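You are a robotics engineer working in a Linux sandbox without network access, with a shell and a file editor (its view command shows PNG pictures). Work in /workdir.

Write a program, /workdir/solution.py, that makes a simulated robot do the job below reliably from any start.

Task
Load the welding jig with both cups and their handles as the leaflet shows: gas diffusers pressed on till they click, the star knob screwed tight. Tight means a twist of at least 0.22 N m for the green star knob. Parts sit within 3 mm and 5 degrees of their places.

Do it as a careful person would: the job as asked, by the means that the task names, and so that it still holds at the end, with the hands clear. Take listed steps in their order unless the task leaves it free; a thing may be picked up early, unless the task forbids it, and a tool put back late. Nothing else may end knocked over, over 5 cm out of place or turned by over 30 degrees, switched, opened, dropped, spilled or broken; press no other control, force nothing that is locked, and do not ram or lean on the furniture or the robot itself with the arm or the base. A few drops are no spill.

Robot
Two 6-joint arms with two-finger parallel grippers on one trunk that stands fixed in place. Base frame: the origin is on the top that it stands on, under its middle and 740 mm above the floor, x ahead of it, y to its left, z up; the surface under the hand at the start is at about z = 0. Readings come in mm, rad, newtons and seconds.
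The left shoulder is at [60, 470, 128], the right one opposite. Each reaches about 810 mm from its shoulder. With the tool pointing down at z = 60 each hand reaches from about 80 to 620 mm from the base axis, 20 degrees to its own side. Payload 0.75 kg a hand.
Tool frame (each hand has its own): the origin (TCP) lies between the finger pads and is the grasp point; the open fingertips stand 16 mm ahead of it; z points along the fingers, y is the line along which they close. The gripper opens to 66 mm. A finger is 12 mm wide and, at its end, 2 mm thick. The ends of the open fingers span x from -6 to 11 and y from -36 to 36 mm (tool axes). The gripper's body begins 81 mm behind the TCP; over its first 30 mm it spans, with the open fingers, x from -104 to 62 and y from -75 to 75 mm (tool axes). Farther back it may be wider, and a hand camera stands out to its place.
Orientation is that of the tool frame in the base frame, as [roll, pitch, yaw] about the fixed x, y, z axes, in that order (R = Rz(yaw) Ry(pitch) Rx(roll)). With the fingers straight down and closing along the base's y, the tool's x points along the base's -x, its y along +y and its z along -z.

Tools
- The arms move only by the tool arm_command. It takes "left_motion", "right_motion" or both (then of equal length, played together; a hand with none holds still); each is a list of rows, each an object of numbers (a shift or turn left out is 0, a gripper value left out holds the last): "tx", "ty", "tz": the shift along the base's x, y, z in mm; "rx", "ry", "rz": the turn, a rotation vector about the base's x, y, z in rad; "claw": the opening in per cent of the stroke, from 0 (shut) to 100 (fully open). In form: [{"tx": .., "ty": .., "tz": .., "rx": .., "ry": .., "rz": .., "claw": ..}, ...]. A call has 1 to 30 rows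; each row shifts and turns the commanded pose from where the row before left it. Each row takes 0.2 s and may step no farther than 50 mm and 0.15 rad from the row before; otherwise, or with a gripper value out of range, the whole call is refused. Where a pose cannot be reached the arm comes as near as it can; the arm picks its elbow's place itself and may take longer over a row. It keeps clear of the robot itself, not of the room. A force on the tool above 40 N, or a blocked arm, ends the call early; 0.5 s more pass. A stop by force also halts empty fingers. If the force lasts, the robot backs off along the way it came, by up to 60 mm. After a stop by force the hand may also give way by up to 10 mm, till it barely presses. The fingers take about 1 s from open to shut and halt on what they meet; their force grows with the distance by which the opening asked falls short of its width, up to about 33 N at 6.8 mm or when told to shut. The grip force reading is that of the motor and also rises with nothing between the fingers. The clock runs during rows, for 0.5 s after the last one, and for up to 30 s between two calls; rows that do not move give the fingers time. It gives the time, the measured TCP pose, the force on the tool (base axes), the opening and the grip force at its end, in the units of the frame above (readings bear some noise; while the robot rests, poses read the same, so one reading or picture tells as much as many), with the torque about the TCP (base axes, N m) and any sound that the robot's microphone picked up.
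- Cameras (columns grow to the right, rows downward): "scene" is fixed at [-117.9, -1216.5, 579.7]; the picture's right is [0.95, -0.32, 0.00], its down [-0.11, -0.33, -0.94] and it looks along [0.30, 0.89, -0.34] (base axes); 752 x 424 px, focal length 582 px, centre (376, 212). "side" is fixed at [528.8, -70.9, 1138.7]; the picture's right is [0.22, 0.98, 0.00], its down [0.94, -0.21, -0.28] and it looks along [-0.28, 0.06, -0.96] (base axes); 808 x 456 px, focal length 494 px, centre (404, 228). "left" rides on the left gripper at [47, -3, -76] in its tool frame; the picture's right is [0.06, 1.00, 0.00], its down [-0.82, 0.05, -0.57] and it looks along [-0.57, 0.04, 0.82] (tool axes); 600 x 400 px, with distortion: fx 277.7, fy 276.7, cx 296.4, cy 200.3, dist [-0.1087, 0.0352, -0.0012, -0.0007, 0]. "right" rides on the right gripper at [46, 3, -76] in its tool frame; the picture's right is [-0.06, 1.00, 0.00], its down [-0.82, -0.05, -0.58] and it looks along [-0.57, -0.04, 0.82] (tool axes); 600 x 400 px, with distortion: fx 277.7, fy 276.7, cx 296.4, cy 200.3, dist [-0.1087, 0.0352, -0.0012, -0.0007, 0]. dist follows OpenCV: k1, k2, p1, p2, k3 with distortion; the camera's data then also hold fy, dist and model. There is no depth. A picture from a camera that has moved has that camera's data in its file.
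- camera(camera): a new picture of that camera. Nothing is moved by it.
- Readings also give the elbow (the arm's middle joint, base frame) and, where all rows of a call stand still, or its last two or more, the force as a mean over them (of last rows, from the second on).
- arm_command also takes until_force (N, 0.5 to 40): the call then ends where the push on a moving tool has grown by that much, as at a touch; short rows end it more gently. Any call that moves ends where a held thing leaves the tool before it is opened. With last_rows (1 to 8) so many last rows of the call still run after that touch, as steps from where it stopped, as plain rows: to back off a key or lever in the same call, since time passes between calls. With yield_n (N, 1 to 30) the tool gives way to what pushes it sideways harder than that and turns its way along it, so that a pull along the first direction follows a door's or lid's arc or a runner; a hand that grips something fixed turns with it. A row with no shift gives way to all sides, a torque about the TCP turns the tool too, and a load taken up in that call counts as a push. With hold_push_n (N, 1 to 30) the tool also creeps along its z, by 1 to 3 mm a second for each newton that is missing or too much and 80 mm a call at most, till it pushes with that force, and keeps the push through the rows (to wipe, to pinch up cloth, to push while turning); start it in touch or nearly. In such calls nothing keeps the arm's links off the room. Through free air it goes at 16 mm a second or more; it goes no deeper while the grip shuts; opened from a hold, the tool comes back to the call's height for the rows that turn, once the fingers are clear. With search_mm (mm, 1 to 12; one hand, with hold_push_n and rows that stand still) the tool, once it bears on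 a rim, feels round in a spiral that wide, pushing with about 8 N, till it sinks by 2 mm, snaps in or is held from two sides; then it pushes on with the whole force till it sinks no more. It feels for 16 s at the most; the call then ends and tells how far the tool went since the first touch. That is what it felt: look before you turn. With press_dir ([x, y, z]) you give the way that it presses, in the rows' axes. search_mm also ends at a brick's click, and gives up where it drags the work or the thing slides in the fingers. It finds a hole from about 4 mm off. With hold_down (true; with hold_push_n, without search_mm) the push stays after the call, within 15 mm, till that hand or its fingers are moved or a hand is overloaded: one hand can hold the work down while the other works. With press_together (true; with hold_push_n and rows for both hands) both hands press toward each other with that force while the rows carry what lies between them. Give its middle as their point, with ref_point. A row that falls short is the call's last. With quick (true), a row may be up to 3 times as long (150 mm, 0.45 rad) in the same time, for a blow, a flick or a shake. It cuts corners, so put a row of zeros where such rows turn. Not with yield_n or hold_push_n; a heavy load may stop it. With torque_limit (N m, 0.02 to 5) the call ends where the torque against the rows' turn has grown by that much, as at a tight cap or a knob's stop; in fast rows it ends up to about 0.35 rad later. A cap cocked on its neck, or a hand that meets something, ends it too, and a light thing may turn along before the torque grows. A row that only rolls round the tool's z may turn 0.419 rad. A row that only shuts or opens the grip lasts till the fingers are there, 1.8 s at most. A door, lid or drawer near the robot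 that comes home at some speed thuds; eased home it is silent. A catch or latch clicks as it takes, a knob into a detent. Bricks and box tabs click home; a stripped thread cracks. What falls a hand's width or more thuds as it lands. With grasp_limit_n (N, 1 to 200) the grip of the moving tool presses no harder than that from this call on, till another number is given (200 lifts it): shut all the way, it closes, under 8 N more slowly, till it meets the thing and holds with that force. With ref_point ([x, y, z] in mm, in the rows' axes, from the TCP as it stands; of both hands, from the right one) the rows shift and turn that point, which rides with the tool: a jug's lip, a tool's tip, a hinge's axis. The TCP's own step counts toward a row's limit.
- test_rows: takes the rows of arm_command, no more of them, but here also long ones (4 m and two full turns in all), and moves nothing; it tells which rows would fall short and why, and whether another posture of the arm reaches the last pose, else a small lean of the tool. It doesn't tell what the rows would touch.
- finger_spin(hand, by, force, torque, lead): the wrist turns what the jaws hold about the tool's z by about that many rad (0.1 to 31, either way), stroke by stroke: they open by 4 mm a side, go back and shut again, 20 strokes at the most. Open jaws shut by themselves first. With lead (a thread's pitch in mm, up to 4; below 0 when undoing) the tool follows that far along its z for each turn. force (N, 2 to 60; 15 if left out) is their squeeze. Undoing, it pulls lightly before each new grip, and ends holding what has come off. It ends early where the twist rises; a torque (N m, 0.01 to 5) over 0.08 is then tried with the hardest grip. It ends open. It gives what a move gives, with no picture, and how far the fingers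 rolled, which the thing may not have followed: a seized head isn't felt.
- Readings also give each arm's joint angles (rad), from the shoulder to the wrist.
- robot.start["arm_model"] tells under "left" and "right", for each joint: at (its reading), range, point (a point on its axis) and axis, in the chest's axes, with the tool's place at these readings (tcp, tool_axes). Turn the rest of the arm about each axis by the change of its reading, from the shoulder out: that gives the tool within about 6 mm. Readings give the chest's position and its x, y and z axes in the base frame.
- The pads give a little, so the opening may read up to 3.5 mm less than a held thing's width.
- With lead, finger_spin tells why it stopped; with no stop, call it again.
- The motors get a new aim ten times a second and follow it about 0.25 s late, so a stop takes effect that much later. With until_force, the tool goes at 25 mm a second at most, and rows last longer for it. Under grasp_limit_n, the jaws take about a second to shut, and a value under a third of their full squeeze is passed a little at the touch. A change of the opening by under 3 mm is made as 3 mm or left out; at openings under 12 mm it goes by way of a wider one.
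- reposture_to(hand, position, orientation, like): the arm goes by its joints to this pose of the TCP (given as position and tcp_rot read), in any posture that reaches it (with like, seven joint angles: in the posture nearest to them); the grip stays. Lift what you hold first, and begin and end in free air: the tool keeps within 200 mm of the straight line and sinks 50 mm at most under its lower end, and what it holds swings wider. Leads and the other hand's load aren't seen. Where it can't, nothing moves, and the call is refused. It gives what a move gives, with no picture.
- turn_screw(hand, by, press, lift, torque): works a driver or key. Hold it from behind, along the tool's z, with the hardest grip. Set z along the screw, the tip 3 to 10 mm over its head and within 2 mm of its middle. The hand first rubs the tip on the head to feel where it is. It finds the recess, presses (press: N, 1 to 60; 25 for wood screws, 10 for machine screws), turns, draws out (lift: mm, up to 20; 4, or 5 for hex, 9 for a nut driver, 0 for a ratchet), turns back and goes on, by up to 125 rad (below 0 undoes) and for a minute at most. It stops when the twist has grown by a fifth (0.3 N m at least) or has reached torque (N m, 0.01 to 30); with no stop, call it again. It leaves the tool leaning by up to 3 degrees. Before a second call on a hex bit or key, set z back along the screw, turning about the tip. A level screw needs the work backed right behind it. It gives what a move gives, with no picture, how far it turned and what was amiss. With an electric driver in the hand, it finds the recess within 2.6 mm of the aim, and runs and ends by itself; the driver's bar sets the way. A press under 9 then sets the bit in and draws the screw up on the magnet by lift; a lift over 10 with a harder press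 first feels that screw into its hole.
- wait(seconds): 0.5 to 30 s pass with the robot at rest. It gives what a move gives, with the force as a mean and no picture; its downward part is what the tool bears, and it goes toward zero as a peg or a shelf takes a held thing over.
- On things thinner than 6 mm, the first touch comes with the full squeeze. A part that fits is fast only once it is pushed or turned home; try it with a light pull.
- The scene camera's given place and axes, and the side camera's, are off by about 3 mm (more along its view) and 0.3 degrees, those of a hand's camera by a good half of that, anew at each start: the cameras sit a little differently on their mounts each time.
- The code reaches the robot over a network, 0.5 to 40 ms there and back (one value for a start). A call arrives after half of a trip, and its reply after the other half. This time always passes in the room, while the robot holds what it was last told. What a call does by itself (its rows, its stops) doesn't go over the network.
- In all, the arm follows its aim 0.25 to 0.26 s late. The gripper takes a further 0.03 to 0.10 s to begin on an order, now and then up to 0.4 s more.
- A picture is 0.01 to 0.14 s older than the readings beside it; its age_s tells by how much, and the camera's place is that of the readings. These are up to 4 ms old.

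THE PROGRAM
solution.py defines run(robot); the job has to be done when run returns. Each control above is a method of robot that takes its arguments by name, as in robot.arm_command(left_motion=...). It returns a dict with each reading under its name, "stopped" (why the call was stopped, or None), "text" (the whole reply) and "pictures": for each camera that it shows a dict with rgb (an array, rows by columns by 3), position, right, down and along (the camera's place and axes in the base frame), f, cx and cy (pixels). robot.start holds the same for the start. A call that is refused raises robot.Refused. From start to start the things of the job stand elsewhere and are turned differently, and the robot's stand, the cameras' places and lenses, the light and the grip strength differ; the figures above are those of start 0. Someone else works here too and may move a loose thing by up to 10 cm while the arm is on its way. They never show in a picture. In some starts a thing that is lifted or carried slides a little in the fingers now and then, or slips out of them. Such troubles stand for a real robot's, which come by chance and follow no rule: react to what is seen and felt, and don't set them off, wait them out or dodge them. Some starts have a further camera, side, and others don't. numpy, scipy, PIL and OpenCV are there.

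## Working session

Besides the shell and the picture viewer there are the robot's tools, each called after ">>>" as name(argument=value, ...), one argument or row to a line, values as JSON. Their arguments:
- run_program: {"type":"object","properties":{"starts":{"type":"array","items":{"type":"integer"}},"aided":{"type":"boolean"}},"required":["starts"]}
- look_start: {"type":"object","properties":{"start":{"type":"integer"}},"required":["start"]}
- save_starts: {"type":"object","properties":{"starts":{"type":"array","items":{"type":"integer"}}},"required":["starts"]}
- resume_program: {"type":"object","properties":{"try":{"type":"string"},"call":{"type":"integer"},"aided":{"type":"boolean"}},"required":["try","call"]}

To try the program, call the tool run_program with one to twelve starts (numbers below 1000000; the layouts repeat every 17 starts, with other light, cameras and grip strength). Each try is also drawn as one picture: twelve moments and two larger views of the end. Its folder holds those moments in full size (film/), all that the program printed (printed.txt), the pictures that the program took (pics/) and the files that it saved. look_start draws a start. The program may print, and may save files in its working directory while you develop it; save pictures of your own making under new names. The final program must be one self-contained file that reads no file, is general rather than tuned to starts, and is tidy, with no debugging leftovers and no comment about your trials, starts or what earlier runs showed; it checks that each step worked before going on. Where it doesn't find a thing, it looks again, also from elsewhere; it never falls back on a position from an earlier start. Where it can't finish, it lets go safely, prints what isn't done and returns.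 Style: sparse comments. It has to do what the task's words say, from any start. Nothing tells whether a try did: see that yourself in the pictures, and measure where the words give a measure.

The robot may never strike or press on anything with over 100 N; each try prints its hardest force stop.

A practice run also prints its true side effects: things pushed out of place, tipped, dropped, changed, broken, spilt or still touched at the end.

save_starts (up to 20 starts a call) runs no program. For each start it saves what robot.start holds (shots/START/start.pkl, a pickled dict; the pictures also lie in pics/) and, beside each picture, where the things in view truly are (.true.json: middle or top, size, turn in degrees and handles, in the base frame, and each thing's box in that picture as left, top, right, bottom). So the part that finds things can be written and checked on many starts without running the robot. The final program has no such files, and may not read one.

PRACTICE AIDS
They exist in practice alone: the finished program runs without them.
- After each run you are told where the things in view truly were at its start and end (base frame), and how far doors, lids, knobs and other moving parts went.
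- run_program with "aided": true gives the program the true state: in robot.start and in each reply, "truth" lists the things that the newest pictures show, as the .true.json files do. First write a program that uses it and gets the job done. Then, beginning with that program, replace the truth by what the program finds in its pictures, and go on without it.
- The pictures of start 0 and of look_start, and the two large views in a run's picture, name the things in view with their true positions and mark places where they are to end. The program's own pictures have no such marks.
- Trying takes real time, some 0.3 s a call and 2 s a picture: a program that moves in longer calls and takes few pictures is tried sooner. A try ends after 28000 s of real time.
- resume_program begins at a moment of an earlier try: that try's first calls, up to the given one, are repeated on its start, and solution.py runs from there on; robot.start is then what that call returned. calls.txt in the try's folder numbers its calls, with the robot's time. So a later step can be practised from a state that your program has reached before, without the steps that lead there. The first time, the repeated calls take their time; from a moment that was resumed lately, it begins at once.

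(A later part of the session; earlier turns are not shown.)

```bash
cd /workdir && ls && ls src dev && wc -l src/*.py && cat dev/build.sh dev/logwrap.py
```

```text
__pycache__
dev
pics
runs
shots
solution.py
src
start0
dev:
ba0.py
ba1.py
ba2.py
ba3.py
ba4.py
ba5.py
ba6.py
ba7.py
ba8.py
base0.py
base1.py
build.sh
det.py
det2.py
fric.py
fric2.py
fric3.py
joints.py
kin.py
lib.py
logwrap.py
notes.py
plantest.py
plantest2.py
plot.py
sheet.py
show.py
t1.py
t2.py
t3.py
t4.py
t5.py
t6.py
trace.py
truth.py

src:
a_geom.py
b_shapes.py
c_parts.py
d_vision.py
e_kin.py
f_arm.py
g_bench.py
h_plan.py
i_job.py
   92 src/a_geom.py
  130 src/b_shapes.py
  146 src/c_parts.py
  193 src/d_vision.py
   30 src/e_kin.py
  266 src/f_arm.py
  173 src/g_bench.py
  158 src/h_plan.py
  372 src/i_job.py
 1560 total
#!/bin/bash
cd /workdir; cat src/[a-y]_*.py "$@" dev/logwrap.py > solution.py; python3 -m py_compile solution.py


import pickle, time, traceback
class Log:
    def __init__(s,robot):
        s.r=robot; s.start=robot.start; s.Refused=robot.Refused; s.log=[('start',{},s.slim(robot.start))]; s.notes=[]
    def slim(s,r):
        d={k:v for k,v in r.items() if k!='pictures'}
        d['pictures']={c:{k:v for k,v in p.items() if k!='rgb'} for c,p in r.get('pictures',{}).items()}
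        return d
    def __getattr__(s,name):
        def call(**kw):
            t=time.time(); r=getattr(s.r,name)(**kw); d=s.slim(r); d['wall']=time.time()-t; d['cpu']=time.process_time()
            d['stack']=[f.name for f in traceback.extract_stack()[4:-1]]; s.log.append((name,kw,d)); return r
        return call
_run=run
def dbg(tag,*a,**k):
    LOG.notes.append((len(LOG.log)-1,tag,a,k))
def run(robot):
    global LOG
    np.set_printoptions(precision=2,suppress=True,linewidth=200)
    LOG=Log(robot)
    try: _run(LOG)
    finally:
        pickle.dump(LOG.log,open('log.pkl','wb')); pickle.dump(LOG.notes,open('notes.pkl','wb'))
```

```bash
cd /workdir && cat src/a_geom.py src/b_shapes.py src/c_parts.py
```

```text
"""Loads cup jig 417: nests, blocks, diffusers, cups, handles, discs, bar, collar, star knob.

The arms' readings are only roughly true, so every grasp and every fit is steered by the hand
camera: edge models of the jig and of the parts give their poses relative to the hand.
Lengths are in mm, angles in rad; a pose is a 4 x 4 matrix.
"""
import collections
import functools
import itertools

import cv2
import numpy as np
from scipy.spatial import ConvexHull, cKDTree
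from scipy.spatial.transform import Rotation

norm = np.linalg.norm
inv = np.linalg.inv
UP = np.array([0.0, 0.0, 1.0])


# ---------------------------------------------------------------- poses

def shift(x=0.0, y=0.0, z=0.0):
    T = np.eye(4)
    T[:3, 3] = x, y, z
    return T


def turn(x=0.0, y=0.0, z=0.0):
    T = np.eye(4)
    T[:3, :3] = cv2.Rodrigues(np.array([x, y, z], float))[0]
    return T


def from_twist(t):
    return shift(*t[:3]) @ turn(*t[3:6])


def rotvec(T):
    return Rotation.from_matrix(T[:3, :3]).as_rotvec()


def to_twist(T):
    return np.r_[T[:3, 3], rotvec(T)]


def gap(A, B):
    """Shift and turn, in the outer axes, that take pose A to pose B."""
    return np.r_[B[:3, 3] - A[:3, 3], rotvec(B[:3, :3] @ A[:3, :3].T)]


def moved(A, step):
    B = turn(*step[3:]) @ A
    B[:3, 3] = A[:3, 3] + step[:3]
    return B


def between(A, B, step):
    """Poses along the straight way from A to B, ending with B."""
    way = gap(A, B)
    count = int(max(norm(way[:3]) / step, norm(way[3:]) / 0.12)) + 1
    return [moved(A, way * k / count) for k in range(1, count + 1)]


def respread(T, spread):
    """A spread of twists given in frame T, as it shows in the frame that T is given in."""
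    return np.array([to_twist(T @ from_twist(0.01 * s) @ inv(T)) for s in np.diag(spread)]).T * 100


def apply(T, P):
    return np.asarray(P) @ T[:3, :3].T + T[:3, 3]


def wrap(angle, period=2 * np.pi):
    return (angle + period / 2) % period - period / 2


def yaw_of(T):
    return np.arctan2(T[1, 0], T[0, 0])


def tilt_of(T):
    return np.arccos(np.clip(T[2, 2], -1, 1))


def ramp(x, zero, one):
    return np.clip((x - zero) / (one - zero), 0, 1)


DOWN = turn(y=np.pi)


# ---------------------------------------------------------------- shapes

BEVEL = 0.5


class Solid:
    """A convex body, with points sampled along its edges."""

    def __init__(self, corners, tone=None, spacing=1.5):
        hull = ConvexHull(np.asarray(corners, float))
        self.corners, self.tone = hull.points[hull.vertices], tone
        self.planes = np.unique(hull.equations.round(5), axis=0)
        self.centre = (self.corners.min(0) + self.corners.max(0)) / 2
        self.radius = norm(self.corners - self.centre, axis=1).max()
        rows = []
        for face, k in np.argwhere(hull.neighbors > np.arange(len(hull.neighbors))[:, None]) if tone else ():
            n1, n2 = hull.equations[[face, hull.neighbors[face, k]], :3]
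            if n1 @ n2 < 0.9999:
                a, b = hull.points[np.delete(hull.simplices[face], k)]
                length = norm(b - a)
                count = max(1, round(length / spacing))
                at = a + (np.arange(count)[:, None] + 0.5) / count * (b - a)
                rows.append(np.c_[at, np.tile(np.r_[(b - a) / length, n1, n2, length / count], (count, 1))])
        self.edges = np.vstack(rows) if rows else np.zeros((0, 13))
        self.sharp = (self.edges[:, 6:9] * self.edges[:, 9:12]).sum(1) < 0.5

    def edges_from(self, eye):
        """The silhouette and the creases that face the eye, as rows of point, tangent, outward direction, length."""
        e = self.edges
        ray = eye - e[:, :3]
        ray /= norm(ray, axis=1)[:, None]
        a, b = (ray * e[:, 6:9]).sum(1), (ray * e[:, 9:12]).sum(1)
        out = np.cross(e[:, 3:6], ray)
        out *= (np.sign((out * (e[:, 6:9] + e[:, 9:12])).sum(1) + 1e-9) / (norm(out, axis=1) + 1e-9))[:, None]
        rows = np.c_[e[:, :6], out, e[:, 12]]
        rows[self.sharp, :3] -= BEVEL / 2 * (e[self.sharp, 6:9] + e[self.sharp, 9:12])
        return rows[(a > 0) != (b > 0)], rows[(a > 0.12) & (b > 0.12) & self.sharp]

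    def hides(self, eye, P, grow=0.0, far=1.0):
        """Which sight lines from eye to P (prolonged far times) pass through the body."""
        ray, to = P - eye, self.centre - eye
        near = to @ to - (ray @ to) ** 2 / (ray * ray).sum(1) < (self.radius + 2 * abs(grow)) ** 2
        if near.any():
            slope = ray[near] @ self.planes[:, :3].T + 1e-12
            t = (grow - self.planes[:, :3] @ eye - self.planes[:, 3]) / slope
            near[near] = np.where(slope < 0, t, 0).max(1, initial=0) < np.where(slope > 0, t, far).min(1, initial=far)
        return near

    def distance(self, P):
        return (P @ self.planes[:, :3].T + self.planes[:, 3]).max(1)

    def skin(self, spacing):
        points = []
        for a, b, c in self.corners[ConvexHull(self.corners).simplices]:
            count = int(2 * max(norm(b - a), norm(c - a)) / spacing) + 1
            u, v = np.array(np.tril_indices(count + 1))[:, :, None] / count
            points.append(a + (1 - u) * (b - a) + v * (c - a))
        return np.vstack(points)


def box(x, y, z, tone=None, spacing=1.5):
    return Solid(list(itertools.product(x, y, z)), tone, spacing)


def circle(r, z, at=(0, 0), count=None, phase=0.0):
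    a = phase + np.linspace(0, 2 * np.pi, count or int(np.clip(4 * r, 28, 72)), endpoint=False)
    return np.c_[at[0] + r * np.cos(a), at[1] + r * np.sin(a), np.full(len(a), z)]


def lathe(profile, tone=None, at=(0, 0), count=None, phase=0.0):
    count = count or len(circle(max(r for r, _ in profile), 0))
    return Solid(np.vstack([circle(r, z, at, count, phase) for r, z in profile]), tone)


def ring(r, z, tone, at=(0, 0)):
    """A level circular edge on a part's face, such as the mouth of a hole."""
    out = circle(1, 0, count=len(circle(r, 0)))
    length = np.full(len(out), 2 * np.pi * r / len(out))
    return np.c_[circle(r, z, at), np.cross(UP, out), out, length], tone


def border(x, y, z, tone):
    """A level rectangular edge, sampled sparsely so that its length does not outweigh finer marks."""
    rows = []
    for k, (out, half) in enumerate([(x, y), (y, x)] * 2):
        R = turn(z=k * np.pi / 2)[:3, :3]
        rows += [np.r_[R @ (out, along, z), R[:, 1], R[:, 0], 1.2] for along in np.arange(2 - half, half - 1, 4)]
    return np.array(rows), tone


class Shape:
    def __init__(self, solids, marks=()):
        self.solids, self.marks = list(solids), list(marks)
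        self.corners = np.vstack([s.corners for s in self.solids])
        for solid, other in itertools.permutations(self.solids, 2):
            e = solid.edges
            for way in (0.2, -0.2):
                solid.sharp &= other.distance(e[:, :3] + way * (e[:, 6:9] - e[:, 9:12])) > 0

    @functools.lru_cache(None)
    def skin(self, spacing=4.0):
        """Points all over the surface."""
        points = np.vstack([self.corners, *(s.skin(spacing) for s in self.solids)])
        return points[np.unique(np.round(points / spacing), axis=0, return_index=True)[1]]

    def distance(self, P):
        return np.min([s.distance(P) for s in self.solids], axis=0)

    def hides(self, eye, P, grow=0.0, far=1.0):
        return np.any([s.hides(eye, P, grow, far) for s in self.solids], axis=0)

    def edges(self, eye):
        """The edges that show from eye, as (rows, tone) pairs."""
        found = []
        for solid in self.solids:
            if solid.tone:
                e, creases = solid.edges_from(eye)
                for other in self.solids:
                    if other is not solid and len(e):
                        far = 9.0 if other.tone == solid.tone else 1.0
                        e = e[~other.hides(eye, e[:, :3] + 0.9 * e[:, 6:9] + 0.01 * (eye - e[:, :3]), far=far)]
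                found.append((e, solid.tone))
                if norm(eye - solid.centre) < 210:
                    found.append((creases[~self.hides(eye, creases[:, :3], -BEVEL)], "any"))
        for e, tone in self.marks:
            if eye[2] > e[0, 2] + 10:
                found.append((e[~self.hides(eye, e[:, :3] + BEVEL * UP)], tone))
        return found


# The jig's frame is the world frame: origin on the bench under the stud, the nipples at +x.
PLATE_TOP, STUD_TOP = 16.0, 135.5
STATION, BLOCK_AT, HANDLE_AT, NIPPLE = 60.0, 105.3, 98.7, (43.0, 100.0)
SIDES = (1, -1)


def jig_shape():
    def pin(r, bottom, top, at, tone="any"):
        return lathe([(r, bottom), (r, top - 1.1), (r - 1.1, top)], tone, at)

    z = PLATE_TOP
    solids = [box((-65, 65), (-145, 145), (0, z)), lathe([(7, z), (7, z + 8)]), pin(3.95, z + 9, STUD_TOP, (0, 0))]
    for s in SIDES:
        at = NIPPLE[0], s * NIPPLE[1]
        solids += [lathe([(9.1, z), (9.1, z + 4)], "brass", at, 6), pin(4, z + 4, z + 17, at, "brass"),
                   pin(6, z, z + 9, (0, s * STATION)), *(pin(3, z, z + 8.5, (7 * a, s * 111.5)) for a in SIDES)]
    screws = [ring(4.7, z + 0.1, "dark", (52 * a, 132 * b)) for a in SIDES for b in SIDES]
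    return Shape(solids, [border(64.7, 144.7, z - 0.3, "plate"), *screws])


def block_shape():
    wall = (13, 24), (6.7, 24), (6.7, 42), (9, 45), (13, 45)
    back = (15, 24), (7, 24), (7, 45), (15, 45)
    return Shape([box((-15, 15), (-13, 13), (0, 24), "blue"),
                  Solid([(x, y, z) for y in (-6.7, 6.7) for x, z in back], "blue"),
                  *(Solid([(x, s * y, z) for x in (-15, 15) for y, z in wall], "blue") for s in SIDES)])


def handle_shape():
    """The handle as it lies on the bench: its back at +x, its legs at +y and -y."""
    bend = [(5.5 + 8 * np.sin(a), 11 + 8 * np.cos(a), np.sin(a), np.cos(a)) for a in np.linspace(0, np.pi / 2, 4)]
    path = [(-13.5, 19, 0, 1)] + bend
    path += [(x, -y, nx, -ny) for x, y, nx, ny in path[::-1]]
    return Shape(Solid([(x - d * nx, y - d * ny, z) for x, y, nx, ny in ends for d in (0, 2) for z in (0, 12)], "grey")
                 for ends in zip(path, path[1:]))


def knob_shape():
    lobe = [(r, s * w, z) for r, w in ((15.5, 5), (20.9, 2.65)) for s in SIDES for z in (10, 24)]
    return Shape([lathe([(8, 0), (8, 10)]), lathe([(16.5, 10), (16.5, 24)], "green"),
                  *(Solid(apply(turn(z=k * 2 * np.pi / 7), lobe), "green") for k in range(7))], [ring(4.2, 24, "dark")])


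def leaflet_shape():
    """Its frame lies at the middle of the lower edge; the sheet leans back toward +x."""
    sheet = Solid([(x + d, y, z) for x, z in ((0, 1), (134, 265)) for d in (0, 1.5) for y in (-210, 210)], "plate", 6)
    return Shape([sheet, Solid([(x, y, z) for x, z in ((8, 0), (193, 0), (120, 220)) for y in (-200, 200)])])


TIP, PAD = np.array([3.4, 0.0, 15.7]), np.array([3.4, 0.0, 7.7])
STROKE = 66.0


def finger_shape(opening, tone=None):
    """Both fingers in the tool frame, from sections of depth, half width, inner and outer face."""
    sections = (0, 5, 0, 2.2), (30, 12.3, 1.2, 10.8), (56, 22, 2.3, 21), (97, 30, 4, 24)
    return Shape(Solid([(TIP[0] + a * w, s * (opening / 2 + y), TIP[2] - depth)
                        for depth, w, *faces in sections[k:k + 2] for y in faces for a in SIDES], None if k else tone)
                 for s in SIDES for k in range(3))


def finger_screen(opening):
    """What the fingers hide from the hand camera, with their round roots."""
    roots = [box((-5, 28), (s * opening / 2, s * (opening / 2 + 25)), (-85, -49)) for s in SIDES]
    return Shape(finger_shape(opening).solids + roots)


GRIPPER_BODY = [box((-25, 30), (-76, 76), (-130, -81)), box((25, 62), (-18, 18), (-105, -66)),
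                Solid([(x, y, z) for y in (-26, 26) for x, z in
                       ((-25, -100), (-60, -81), (-80, -81), (-104, -105), (-104, -140), (-25, -150))]),
                box((-35, 35), (-35, 35), (-235, -130))]


@functools.lru_cache(None)
def hand_shape(opening):
    return Shape(finger_shape(opening).solids + GRIPPER_BODY)


JIG, LEAFLET = jig_shape(), leaflet_shape()
TRUNK = Shape([lathe([(48, 0), (48, 60)]), lathe([(34, 60), (34, 100)]), lathe([(20, 100), (20, 600)])])
MUG = Shape([lathe([(52, 0), (52, 62)])])
ARM_FOOT = Shape([lathe([(105, 0), (105, 12)]), lathe([(72, 12), (72, 78)]), lathe([(48, 78), (48, 175)])])


class Kind:
    """A sort of part.

    period: the turn that maps it onto itself (0 if round); holds: where the pads can pinch it, as (point, closing
    direction, width), the first being the one for seating it; touch and rest: its heights over the seat when it first
    meets its guide and when it is let go; detour: (shift, height) to pass a neighbour's rim on the way down.
    """

    def __init__(self, name, shape, tone, period, holds, seats, touch, rest=0.0, detour=(0, 0), reversible=False):
        self.name, self.shape, self.tone, self.period = name, shape, tone, period
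        self.holds, self.seats, self.touch, self.rest, self.detour = holds, seats, touch, rest, detour
        self.height = shape.corners[:, 2].max()
        self.radius = norm(shape.corners[:, :2], axis=1).max()
        self.patches = [s.corners for s in shape.solids if s.tone == tone] or [e[:, :3] for e, _ in shape.marks]
        self.middle = (np.vstack(self.patches).min(0) + np.vstack(self.patches).max(0)) / 2
        self.stands = [turn(z=a) for a in np.arange(0, period or 0.1, min(0.27, 8 / self.radius))]
        self.spins = [turn(z=a) for a in np.arange(0, 6.28, period or np.pi / 12)]
        if reversible:
            self.spins += [spin @ shift(z=self.height) @ turn(x=np.pi) for spin in self.spins]


class Part:
    def __init__(self, kind, pose, quality=1.0, distance=0.0):
        self.kind, self.pose, self.seated = kind, pose, False
        self.quality, self.distance = quality, distance


def stations(z):
    return [shift(0, s * STATION, z) for s in SIDES]


def outward(y, z):
    return [shift(0, s * y, z) @ turn(z=s * np.pi / 2) for s in SIDES]


def across(width, z, x=0.0, direction=np.pi / 2):
    return (x, 0, z), direction, width


NEST = Kind("copper nest", Shape([lathe([(29, 0), (29, 18)], "copper")]),
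            "copper", 0, [across(58, 12)], stations(PLATE_TOP), 9)
BLOCK = Kind("blue handle block", block_shape(), "blue", 2 * np.pi, [across(26, 16, 4.5), across(30, 16, 0, 0)],
             outward(BLOCK_AT, PLATE_TOP), 8.5, detour=(3, 18))
DIFFUSER = Kind("gas diffuser", Shape([lathe([(9, 0), (9, 23)], "brass"),
                                       lathe([(8, 23), (8, 50), (6.5, 53)], "brass")]),
                "brass", 0, [across(18, 12.5)], [shift(NIPPLE[0], s * NIPPLE[1], 21) for s in SIDES], 12)
CUP = Kind("steel cup", Shape([lathe([(25, 0), (25, 62)])], [ring(24.6, 62, "ridge")]),
           "grey", 0, [across(50, 42)], stations(26), 8)
HANDLE = Kind("cup handle", handle_shape(), "grey", 2 * np.pi, [across(2, 11.7, 12.5, 0), across(38, 11.3, 1)],
              [T @ turn(x=np.pi / 2) @ shift(z=-6) for T in outward(HANDLE_AT, 59.5)], 20.5, 10, (5, 47.5), True)
DISC = Kind("red pressure disc", Shape([lathe([(21, 0), (23, 6)]), lathe([(25, 6), (25, 16)], "red"),
                                        lathe([(7, 16), (7, 30.5), (5.5, 32)], "red")]),
            "red", 0, [across(14, 27.5)], stations(82), 6)
BAR = Kind("grey clamp bar", Shape([box((-80, 80), (-13, 13), (0, 12), "grey")],
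                                   [ring(r, 12, "any", (x, 0)) for r, x in ((7.7, -60), (4.7, 0), (7.7, 60))]),
           "grey", np.pi, [across(26, 11.3)], [shift(z=98) @ turn(z=np.pi / 2)], STUD_TOP - 98, reversible=True)
COLLAR = Kind("brass collar", Shape([lathe([(11, 0), (11, 12)], "brass")], [ring(4.5, 12, "dark")]),
              "brass", 0, [across(22, 11.3)], [shift(z=110)], STUD_TOP - 110, reversible=True)
KNOB = Kind("green star knob", knob_shape(), "green", 2 * np.pi / 7, [across(40, 20)], [shift(z=122)],
            STUD_TOP - 122, 7.3)
LEAFLET_ORDER = NEST, BLOCK, DIFFUSER, CUP, HANDLE, DISC, BAR, COLLAR, KNOB
THREAD_PITCH, TIGHT = 1.25, 0.42
```

```bash
cd /workdir && cat src/d_vision.py src/e_kin.py
```

```text
# ---------------------------------------------------------------- vision

BENCH_CHROMA = np.array([0.19, 0.23])


def chroma(rgb):
    logs = np.log(rgb + 8.0)
    return logs[..., 0] - logs[..., 1], logs[..., 1] - logs[..., 2]


def likeness(tone, rgb, level):
    """How well white-balanced colours fit a material, from 0 to 1; level is the bench's brightness."""
    a, b = chroma(rgb)
    light = rgb.mean(-1) / level
    if tone == "red":
        return ramp(a - 0.8 * np.maximum(b, 0), 0.2, 0.6)
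    if tone == "green":
        return ramp(-a, 0.1, 0.5) * ramp(b, 0.0, 0.25)
    if tone == "blue":
        return ramp(-a - b, 0.15, 0.6) * ramp(-b, 0.0, 0.15)
    if tone == "copper":
        return ramp(a + 0.5 * b, 0.45, 0.8) * ramp(a - 0.3 * b, 0.1, 0.25) * ramp(b - 0.4 * a, -0.05, 0.15)
    if tone == "brass":
        return ramp(b, 0.3, 0.55) * ramp(a - 0.25 * b, 0.42, 0.28) * ramp(a, -0.1, 0.05)
    if tone == "plate":
        return ramp(a + b, 0.4, 0.2) * ramp(a + b, -0.4, -0.2) * ramp(light, 0.4, 0.9)
    if tone == "bench":
        return ramp(np.hypot(a - BENCH_CHROMA[0], b - BENCH_CHROMA[1]), 0.15, 0.08) * ramp(light, 0.4, 0.6)
    if tone == "paper":
        return ramp(a + b, 0.4, 0.25) * ramp(light, 1.3, 1.7)
    if tone == "grey":
        return ramp(a + b, 0.42, 0.22) * ramp(a + b, -0.4, -0.2) * ramp(a, -0.3, -0.15)
    if tone == "dark":
        return ramp(np.log(light + 0.05), 0.5, -1.3)
    raise ValueError(tone)


class View:
    """One picture with its camera; pose is the camera's place in the base frame."""

    def __init__(self, picture):
        self.rgb = picture["rgb"].astype(np.float32)
        self.size = np.array(self.rgb.shape[1::-1])
        self.focal = np.array([picture["f"], picture.get("fy", picture["f"])])
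        self.centre = np.array([picture["cx"], picture["cy"]]) - 0.5
        self.dist = np.array(picture.get("dist", np.zeros(5)), float)
        self.pose = shift(*picture["position"])
        self.pose[:3, :3] = Rotation.from_matrix(np.c_[picture["right"], picture["down"], picture["along"]]).as_matrix()
        self.level = 85.0
        self.screens = []

    def project(self, P):
        x, y = (P[..., i] / np.maximum(P[..., 2], 1.0) for i in (0, 1))
        k1, k2, p1, p2, _ = self.dist
        r2 = np.minimum(x * x + y * y, 4.0)
        k = 1 + k1 * r2 + k2 * r2 * r2
        u = x * k + 2 * p1 * x * y + p2 * (r2 + 2 * x * x)
        v = y * k + p1 * (r2 + 2 * y * y) + 2 * p2 * x * y
        return np.stack([u, v], -1) * self.focal + self.centre

    def on_level(self, uv, z):
        """World points at height z that show at these pixels."""
        K = np.array([[self.focal[0], 0, self.centre[0]], [0, self.focal[1], self.centre[1]], [0, 0, 1]])
        xy = cv2.undistortPoints(np.reshape(uv, (-1, 1, 2)).astype(float), K, self.dist)[:, 0]
        rays = np.c_[xy, np.ones(len(xy))] @ self.pose[:3, :3].T
        return self.pose[:3, 3] + rays * (self.pose[2, 3] - z) / np.maximum(-rays[:, 2:], 0.01)

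    def shows(self, P, border=3.0, screens=()):
        """Which points (camera frame) lie in the picture and behind neither finger nor screen."""
        uv = self.project(P)
        ok = (P[:, 2] > 0.4 * norm(P[:, :2], axis=1)) & ((uv > border) & (uv < self.size - 1 - border)).all(1)
        for shape, T in [*self.screens, *screens]:
            if ok.any():
                back = inv(T)
                ok[ok] = ~shape.hides(back[:3, 3], apply(back, P[ok]), grow=1.0)
        return ok

    def sample(self, uv):
        uv = uv.astype(np.float32)
        return cv2.remap(self.rgb, uv[..., 0], uv[..., 1], cv2.INTER_LINEAR, borderMode=cv2.BORDER_REPLICATE)


class Trace:
    """The edges of a shape at pose T (camera frame), and the picture's evidence across each of them."""

    STEP = 0.5

    def __init__(self, view, shape, T, reach, screens=()):
        groups = shape.edges(inv(T)[:3, 3])
        e = np.vstack([rows for rows, _ in groups])
        tones = np.concatenate([[tone] * len(rows) for rows, tone in groups])
        seen = view.shows(apply(T, e[:, :3]), screens=screens)
        e, self.tones = e[seen], tones[seen]
        self.points = e[:, :3]
        self.uv = view.project(apply(T, self.points))
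        if len(e) == 0:
            return
        slope = np.stack([view.project(apply(T, self.points + d)) - self.uv for d in np.eye(3) * 0.01], -1) * 100
        along = np.einsum("nij,nj->ni", slope, e[:, 3:6])
        pixels = norm(along, axis=1) + 1e-9
        along /= pixels[:, None]
        self.normal = along[:, ::-1] * [1, -1]
        self.normal *= np.sign(np.einsum("ni,nij,nj->n", self.normal, slope, e[:, 6:9]))[:, None]
        g = np.einsum("ni,nij->nj", self.normal, slope)
        self.jacobian = np.c_[g, np.cross(self.points, g)]
        self.weight = np.minimum(pixels * e[:, 9], 6.0) / 6.0
        self.offsets = np.arange(-reach - 3, reach + 3.01, self.STEP)
        line = self.uv[:, None] + self.offsets[None, :, None] * self.normal[:, None]
        colours = sum(view.sample(line + k * along[:, None]) for k in (-1.2, 0, 1.2)) / 3
        colours = cv2.GaussianBlur(colours, (7, 1), 1.0)
        self.contrast = norm(np.gradient(colours, axis=1), axis=2) / (colours.mean(2) + 0.3 * view.level)
        self.slope = norm(np.gradient(colours, axis=1), axis=2)
        gate = np.full(self.contrast.shape, 0.7)
        for tone in set(self.tones):
            rows = self.tones == tone
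            if tone == "ridge":
                light = colours[rows].mean(2)
                crest = np.maximum(light - np.maximum(np.roll(light, 4, 1), np.roll(light, -4, 1)), 0)
                self.contrast[rows] = crest / (light + 0.3 * view.level) * 0.6
                self.slope[rows] = 2 * light - np.roll(light, 3, 1) - np.roll(light, -3, 1)
            elif tone != "any":
                fits = likeness(tone, colours[rows], view.level)
                gate[rows] = ramp(np.roll(fits, 4, 1) - np.roll(fits, -4, 1), 0.03, 0.3)
        self.evidence = (0.4 + 0.6 * gate) * ramp(self.contrast / (self.contrast + 0.05), 0.2, 0.8)
        self.evidence[:, :6] = self.evidence[:, -6:] = 0

    def peaks(self):
        """Offset and strength of the three best edge candidates across each point."""
        s = self.slope
        left, right = np.roll(s, 1, 1), np.roll(s, -1, 1)
        strength = np.where((s >= left) & (s > right), self.evidence, 0)
        at = self.offsets + self.STEP * 0.5 * (right - left) / np.maximum(2 * s - left - right, 1e-6)
        best = np.argsort(-strength, axis=1)[:, :3]
        return np.take_along_axis(at, best, 1).clip(-200, 200), np.take_along_axis(strength, best, 1)


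class Fit:
    """Pose of a shape in the camera frame. spread (6 x k) spans how far the guess may be off."""

    def __init__(self, view, shape, guess, spread, screens=(), tries=300):
        self.view, self.shape, self.guess, self.screens = view, shape, guess, screens
        self.spread = np.diag(spread) if np.ndim(spread) == 1 else spread
        self.pose, self.support, self.length, self.score, self.info = guess, 0.0, 0.0, -np.inf, np.zeros((6, 6))
        trace = Trace(view, shape, guess, 1, screens)
        if len(trace.uv) < 12:
            return
        reach = float(np.clip(2.5 * np.percentile(norm(trace.jacobian @ self.spread, axis=1), 80), 4, 45))
        for x in self.stage(np.zeros(self.spread.shape[1]), reach, tries):
            for narrower in [0.4 * reach] * (reach > 15) + [min(reach, 5), 3]:
                x = self.stage(x, narrower, tries // 2, last=narrower == 3)[0]

    def stage(self, x, reach, tries, last=False):
        """Searches reach pixels round the pose x; gives the best few distinct results."""
        trace = Trace(self.view, self.shape, self.guess @ from_twist(self.spread @ x), reach, self.screens)
        if len(trace.uv) < 12:
            return [x]
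        at, strength = trace.peaks()
        J = trace.jacobian @ self.spread
        metric = J.T @ J / len(J)
        starts = np.zeros((1, len(x)))
        if reach > 5:
            scatter = np.linalg.cholesky(inv(np.eye(len(x)) + metric / (0.6 * reach) ** 2))
            starts = np.vstack([starts, np.random.default_rng(0).normal(size=(tries, len(x))) @ scatter.T * 1.2])
            miss = at[None] - (starts @ J.T)[..., None]
            score = (strength / (1 + (miss / (0.15 * reach)) ** 2)).max(2) @ trace.weight
            starts = starts[np.r_[0, np.argsort(-score)[:8]]]
        widths = np.geomspace(max(0.25 * reach, 1.0), 0.7, 8 if reach > 5 else 4)
        runs = sorted((self.descend(J, at, strength, trace.weight, x, dx, widths) for dx in starts), key=lambda r: -r[0])
        score, dx, weight, miss = runs[0]
        if last and score > self.score:
            self.score, self.pose = score, self.guess @ from_twist(self.spread @ (x + dx))
            self.trace, self.hit = trace, (np.abs(miss) < 1.2) & (weight > 0.05 * trace.weight)
            self.length = 6 * trace.weight.sum()
            self.support = trace.weight[self.hit].sum() / trace.weight.sum()
            self.info = trace.jacobian.T @ (trace.jacobian * weight[:, None])
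        distinct = []
        for other, dx, _, _ in runs:
            if other >= score - 0.3 * abs(score) and all((dx - d) @ metric @ (dx - d) > 4 for d in distinct):
                distinct.append(dx)
        return [x + dx for dx in distinct[:3]]

    @staticmethod
    def descend(J, at, strength, length, x, dx, widths):
        rows = np.arange(len(J))
        for width in widths:
            miss = at - (J @ dx)[:, None]
            pull = strength / (1 + (miss / width) ** 2) ** 2
            best = pull.argmax(1)
            miss, weight = miss[rows, best], pull[rows, best] * length * (0.7 / width) ** 2
            dx = dx + np.linalg.solve(J.T @ (J * weight[:, None]) + np.eye(len(x)), J.T @ (weight * miss) - x - dx)
        return weight.sum() - 0.5 * (x + dx) @ (x + dx), dx, weight, miss


# ---------------------------------------------------------------- kinematics

UPPER_ARM = np.array([59.55, 0.0, 300.0])
FOREARM, HAND = 300.0, 199.7


def forward(shoulder, q):
    T = shift(*shoulder) @ turn(z=q[0]) @ turn(y=q[1]) @ shift(*UPPER_ARM) @ turn(y=q[2]) @ shift(z=FOREARM)
    return T @ turn(z=q[3]) @ turn(y=q[4]) @ turn(z=q[5]) @ shift(z=HAND)


def jacobian(q, point):
    here = forward(UP, q) @ shift(*point)
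    return np.array([gap(here, forward(UP, q + dq) @ shift(*point)) for dq in np.eye(6) * 1e-4]).T * 1e4


def inverse(shoulder, T):
    """Joint angles for a tool pose, or None where it is out of reach."""
    wrist = T[:3, 3] - HAND * T[:3, 2] - shoulder
    upper, crank = norm(UPPER_ARM), np.arctan2(UPPER_ARM[0], UPPER_ARM[2])
    cos = (wrist @ wrist - upper ** 2 - FOREARM ** 2) / (2 * upper * FOREARM)
    if abs(cos) >= 1:
        return None
    bend, heading = np.arccos(cos), np.arctan2(wrist[1], wrist[0])
    lean = np.arctan2(norm(wrist[:2]), wrist[2]) - np.arctan2(FOREARM * np.sin(bend), upper + FOREARM * cos)
    M = (turn(z=heading) @ turn(y=lean + bend)).T @ T
    return np.array([heading, lean - crank, bend + crank, np.arctan2(M[1, 2], M[0, 2]),
                     np.arccos(np.clip(M[2, 2], -1, 1)), np.arctan2(M[2, 1], -M[2, 0])])
```

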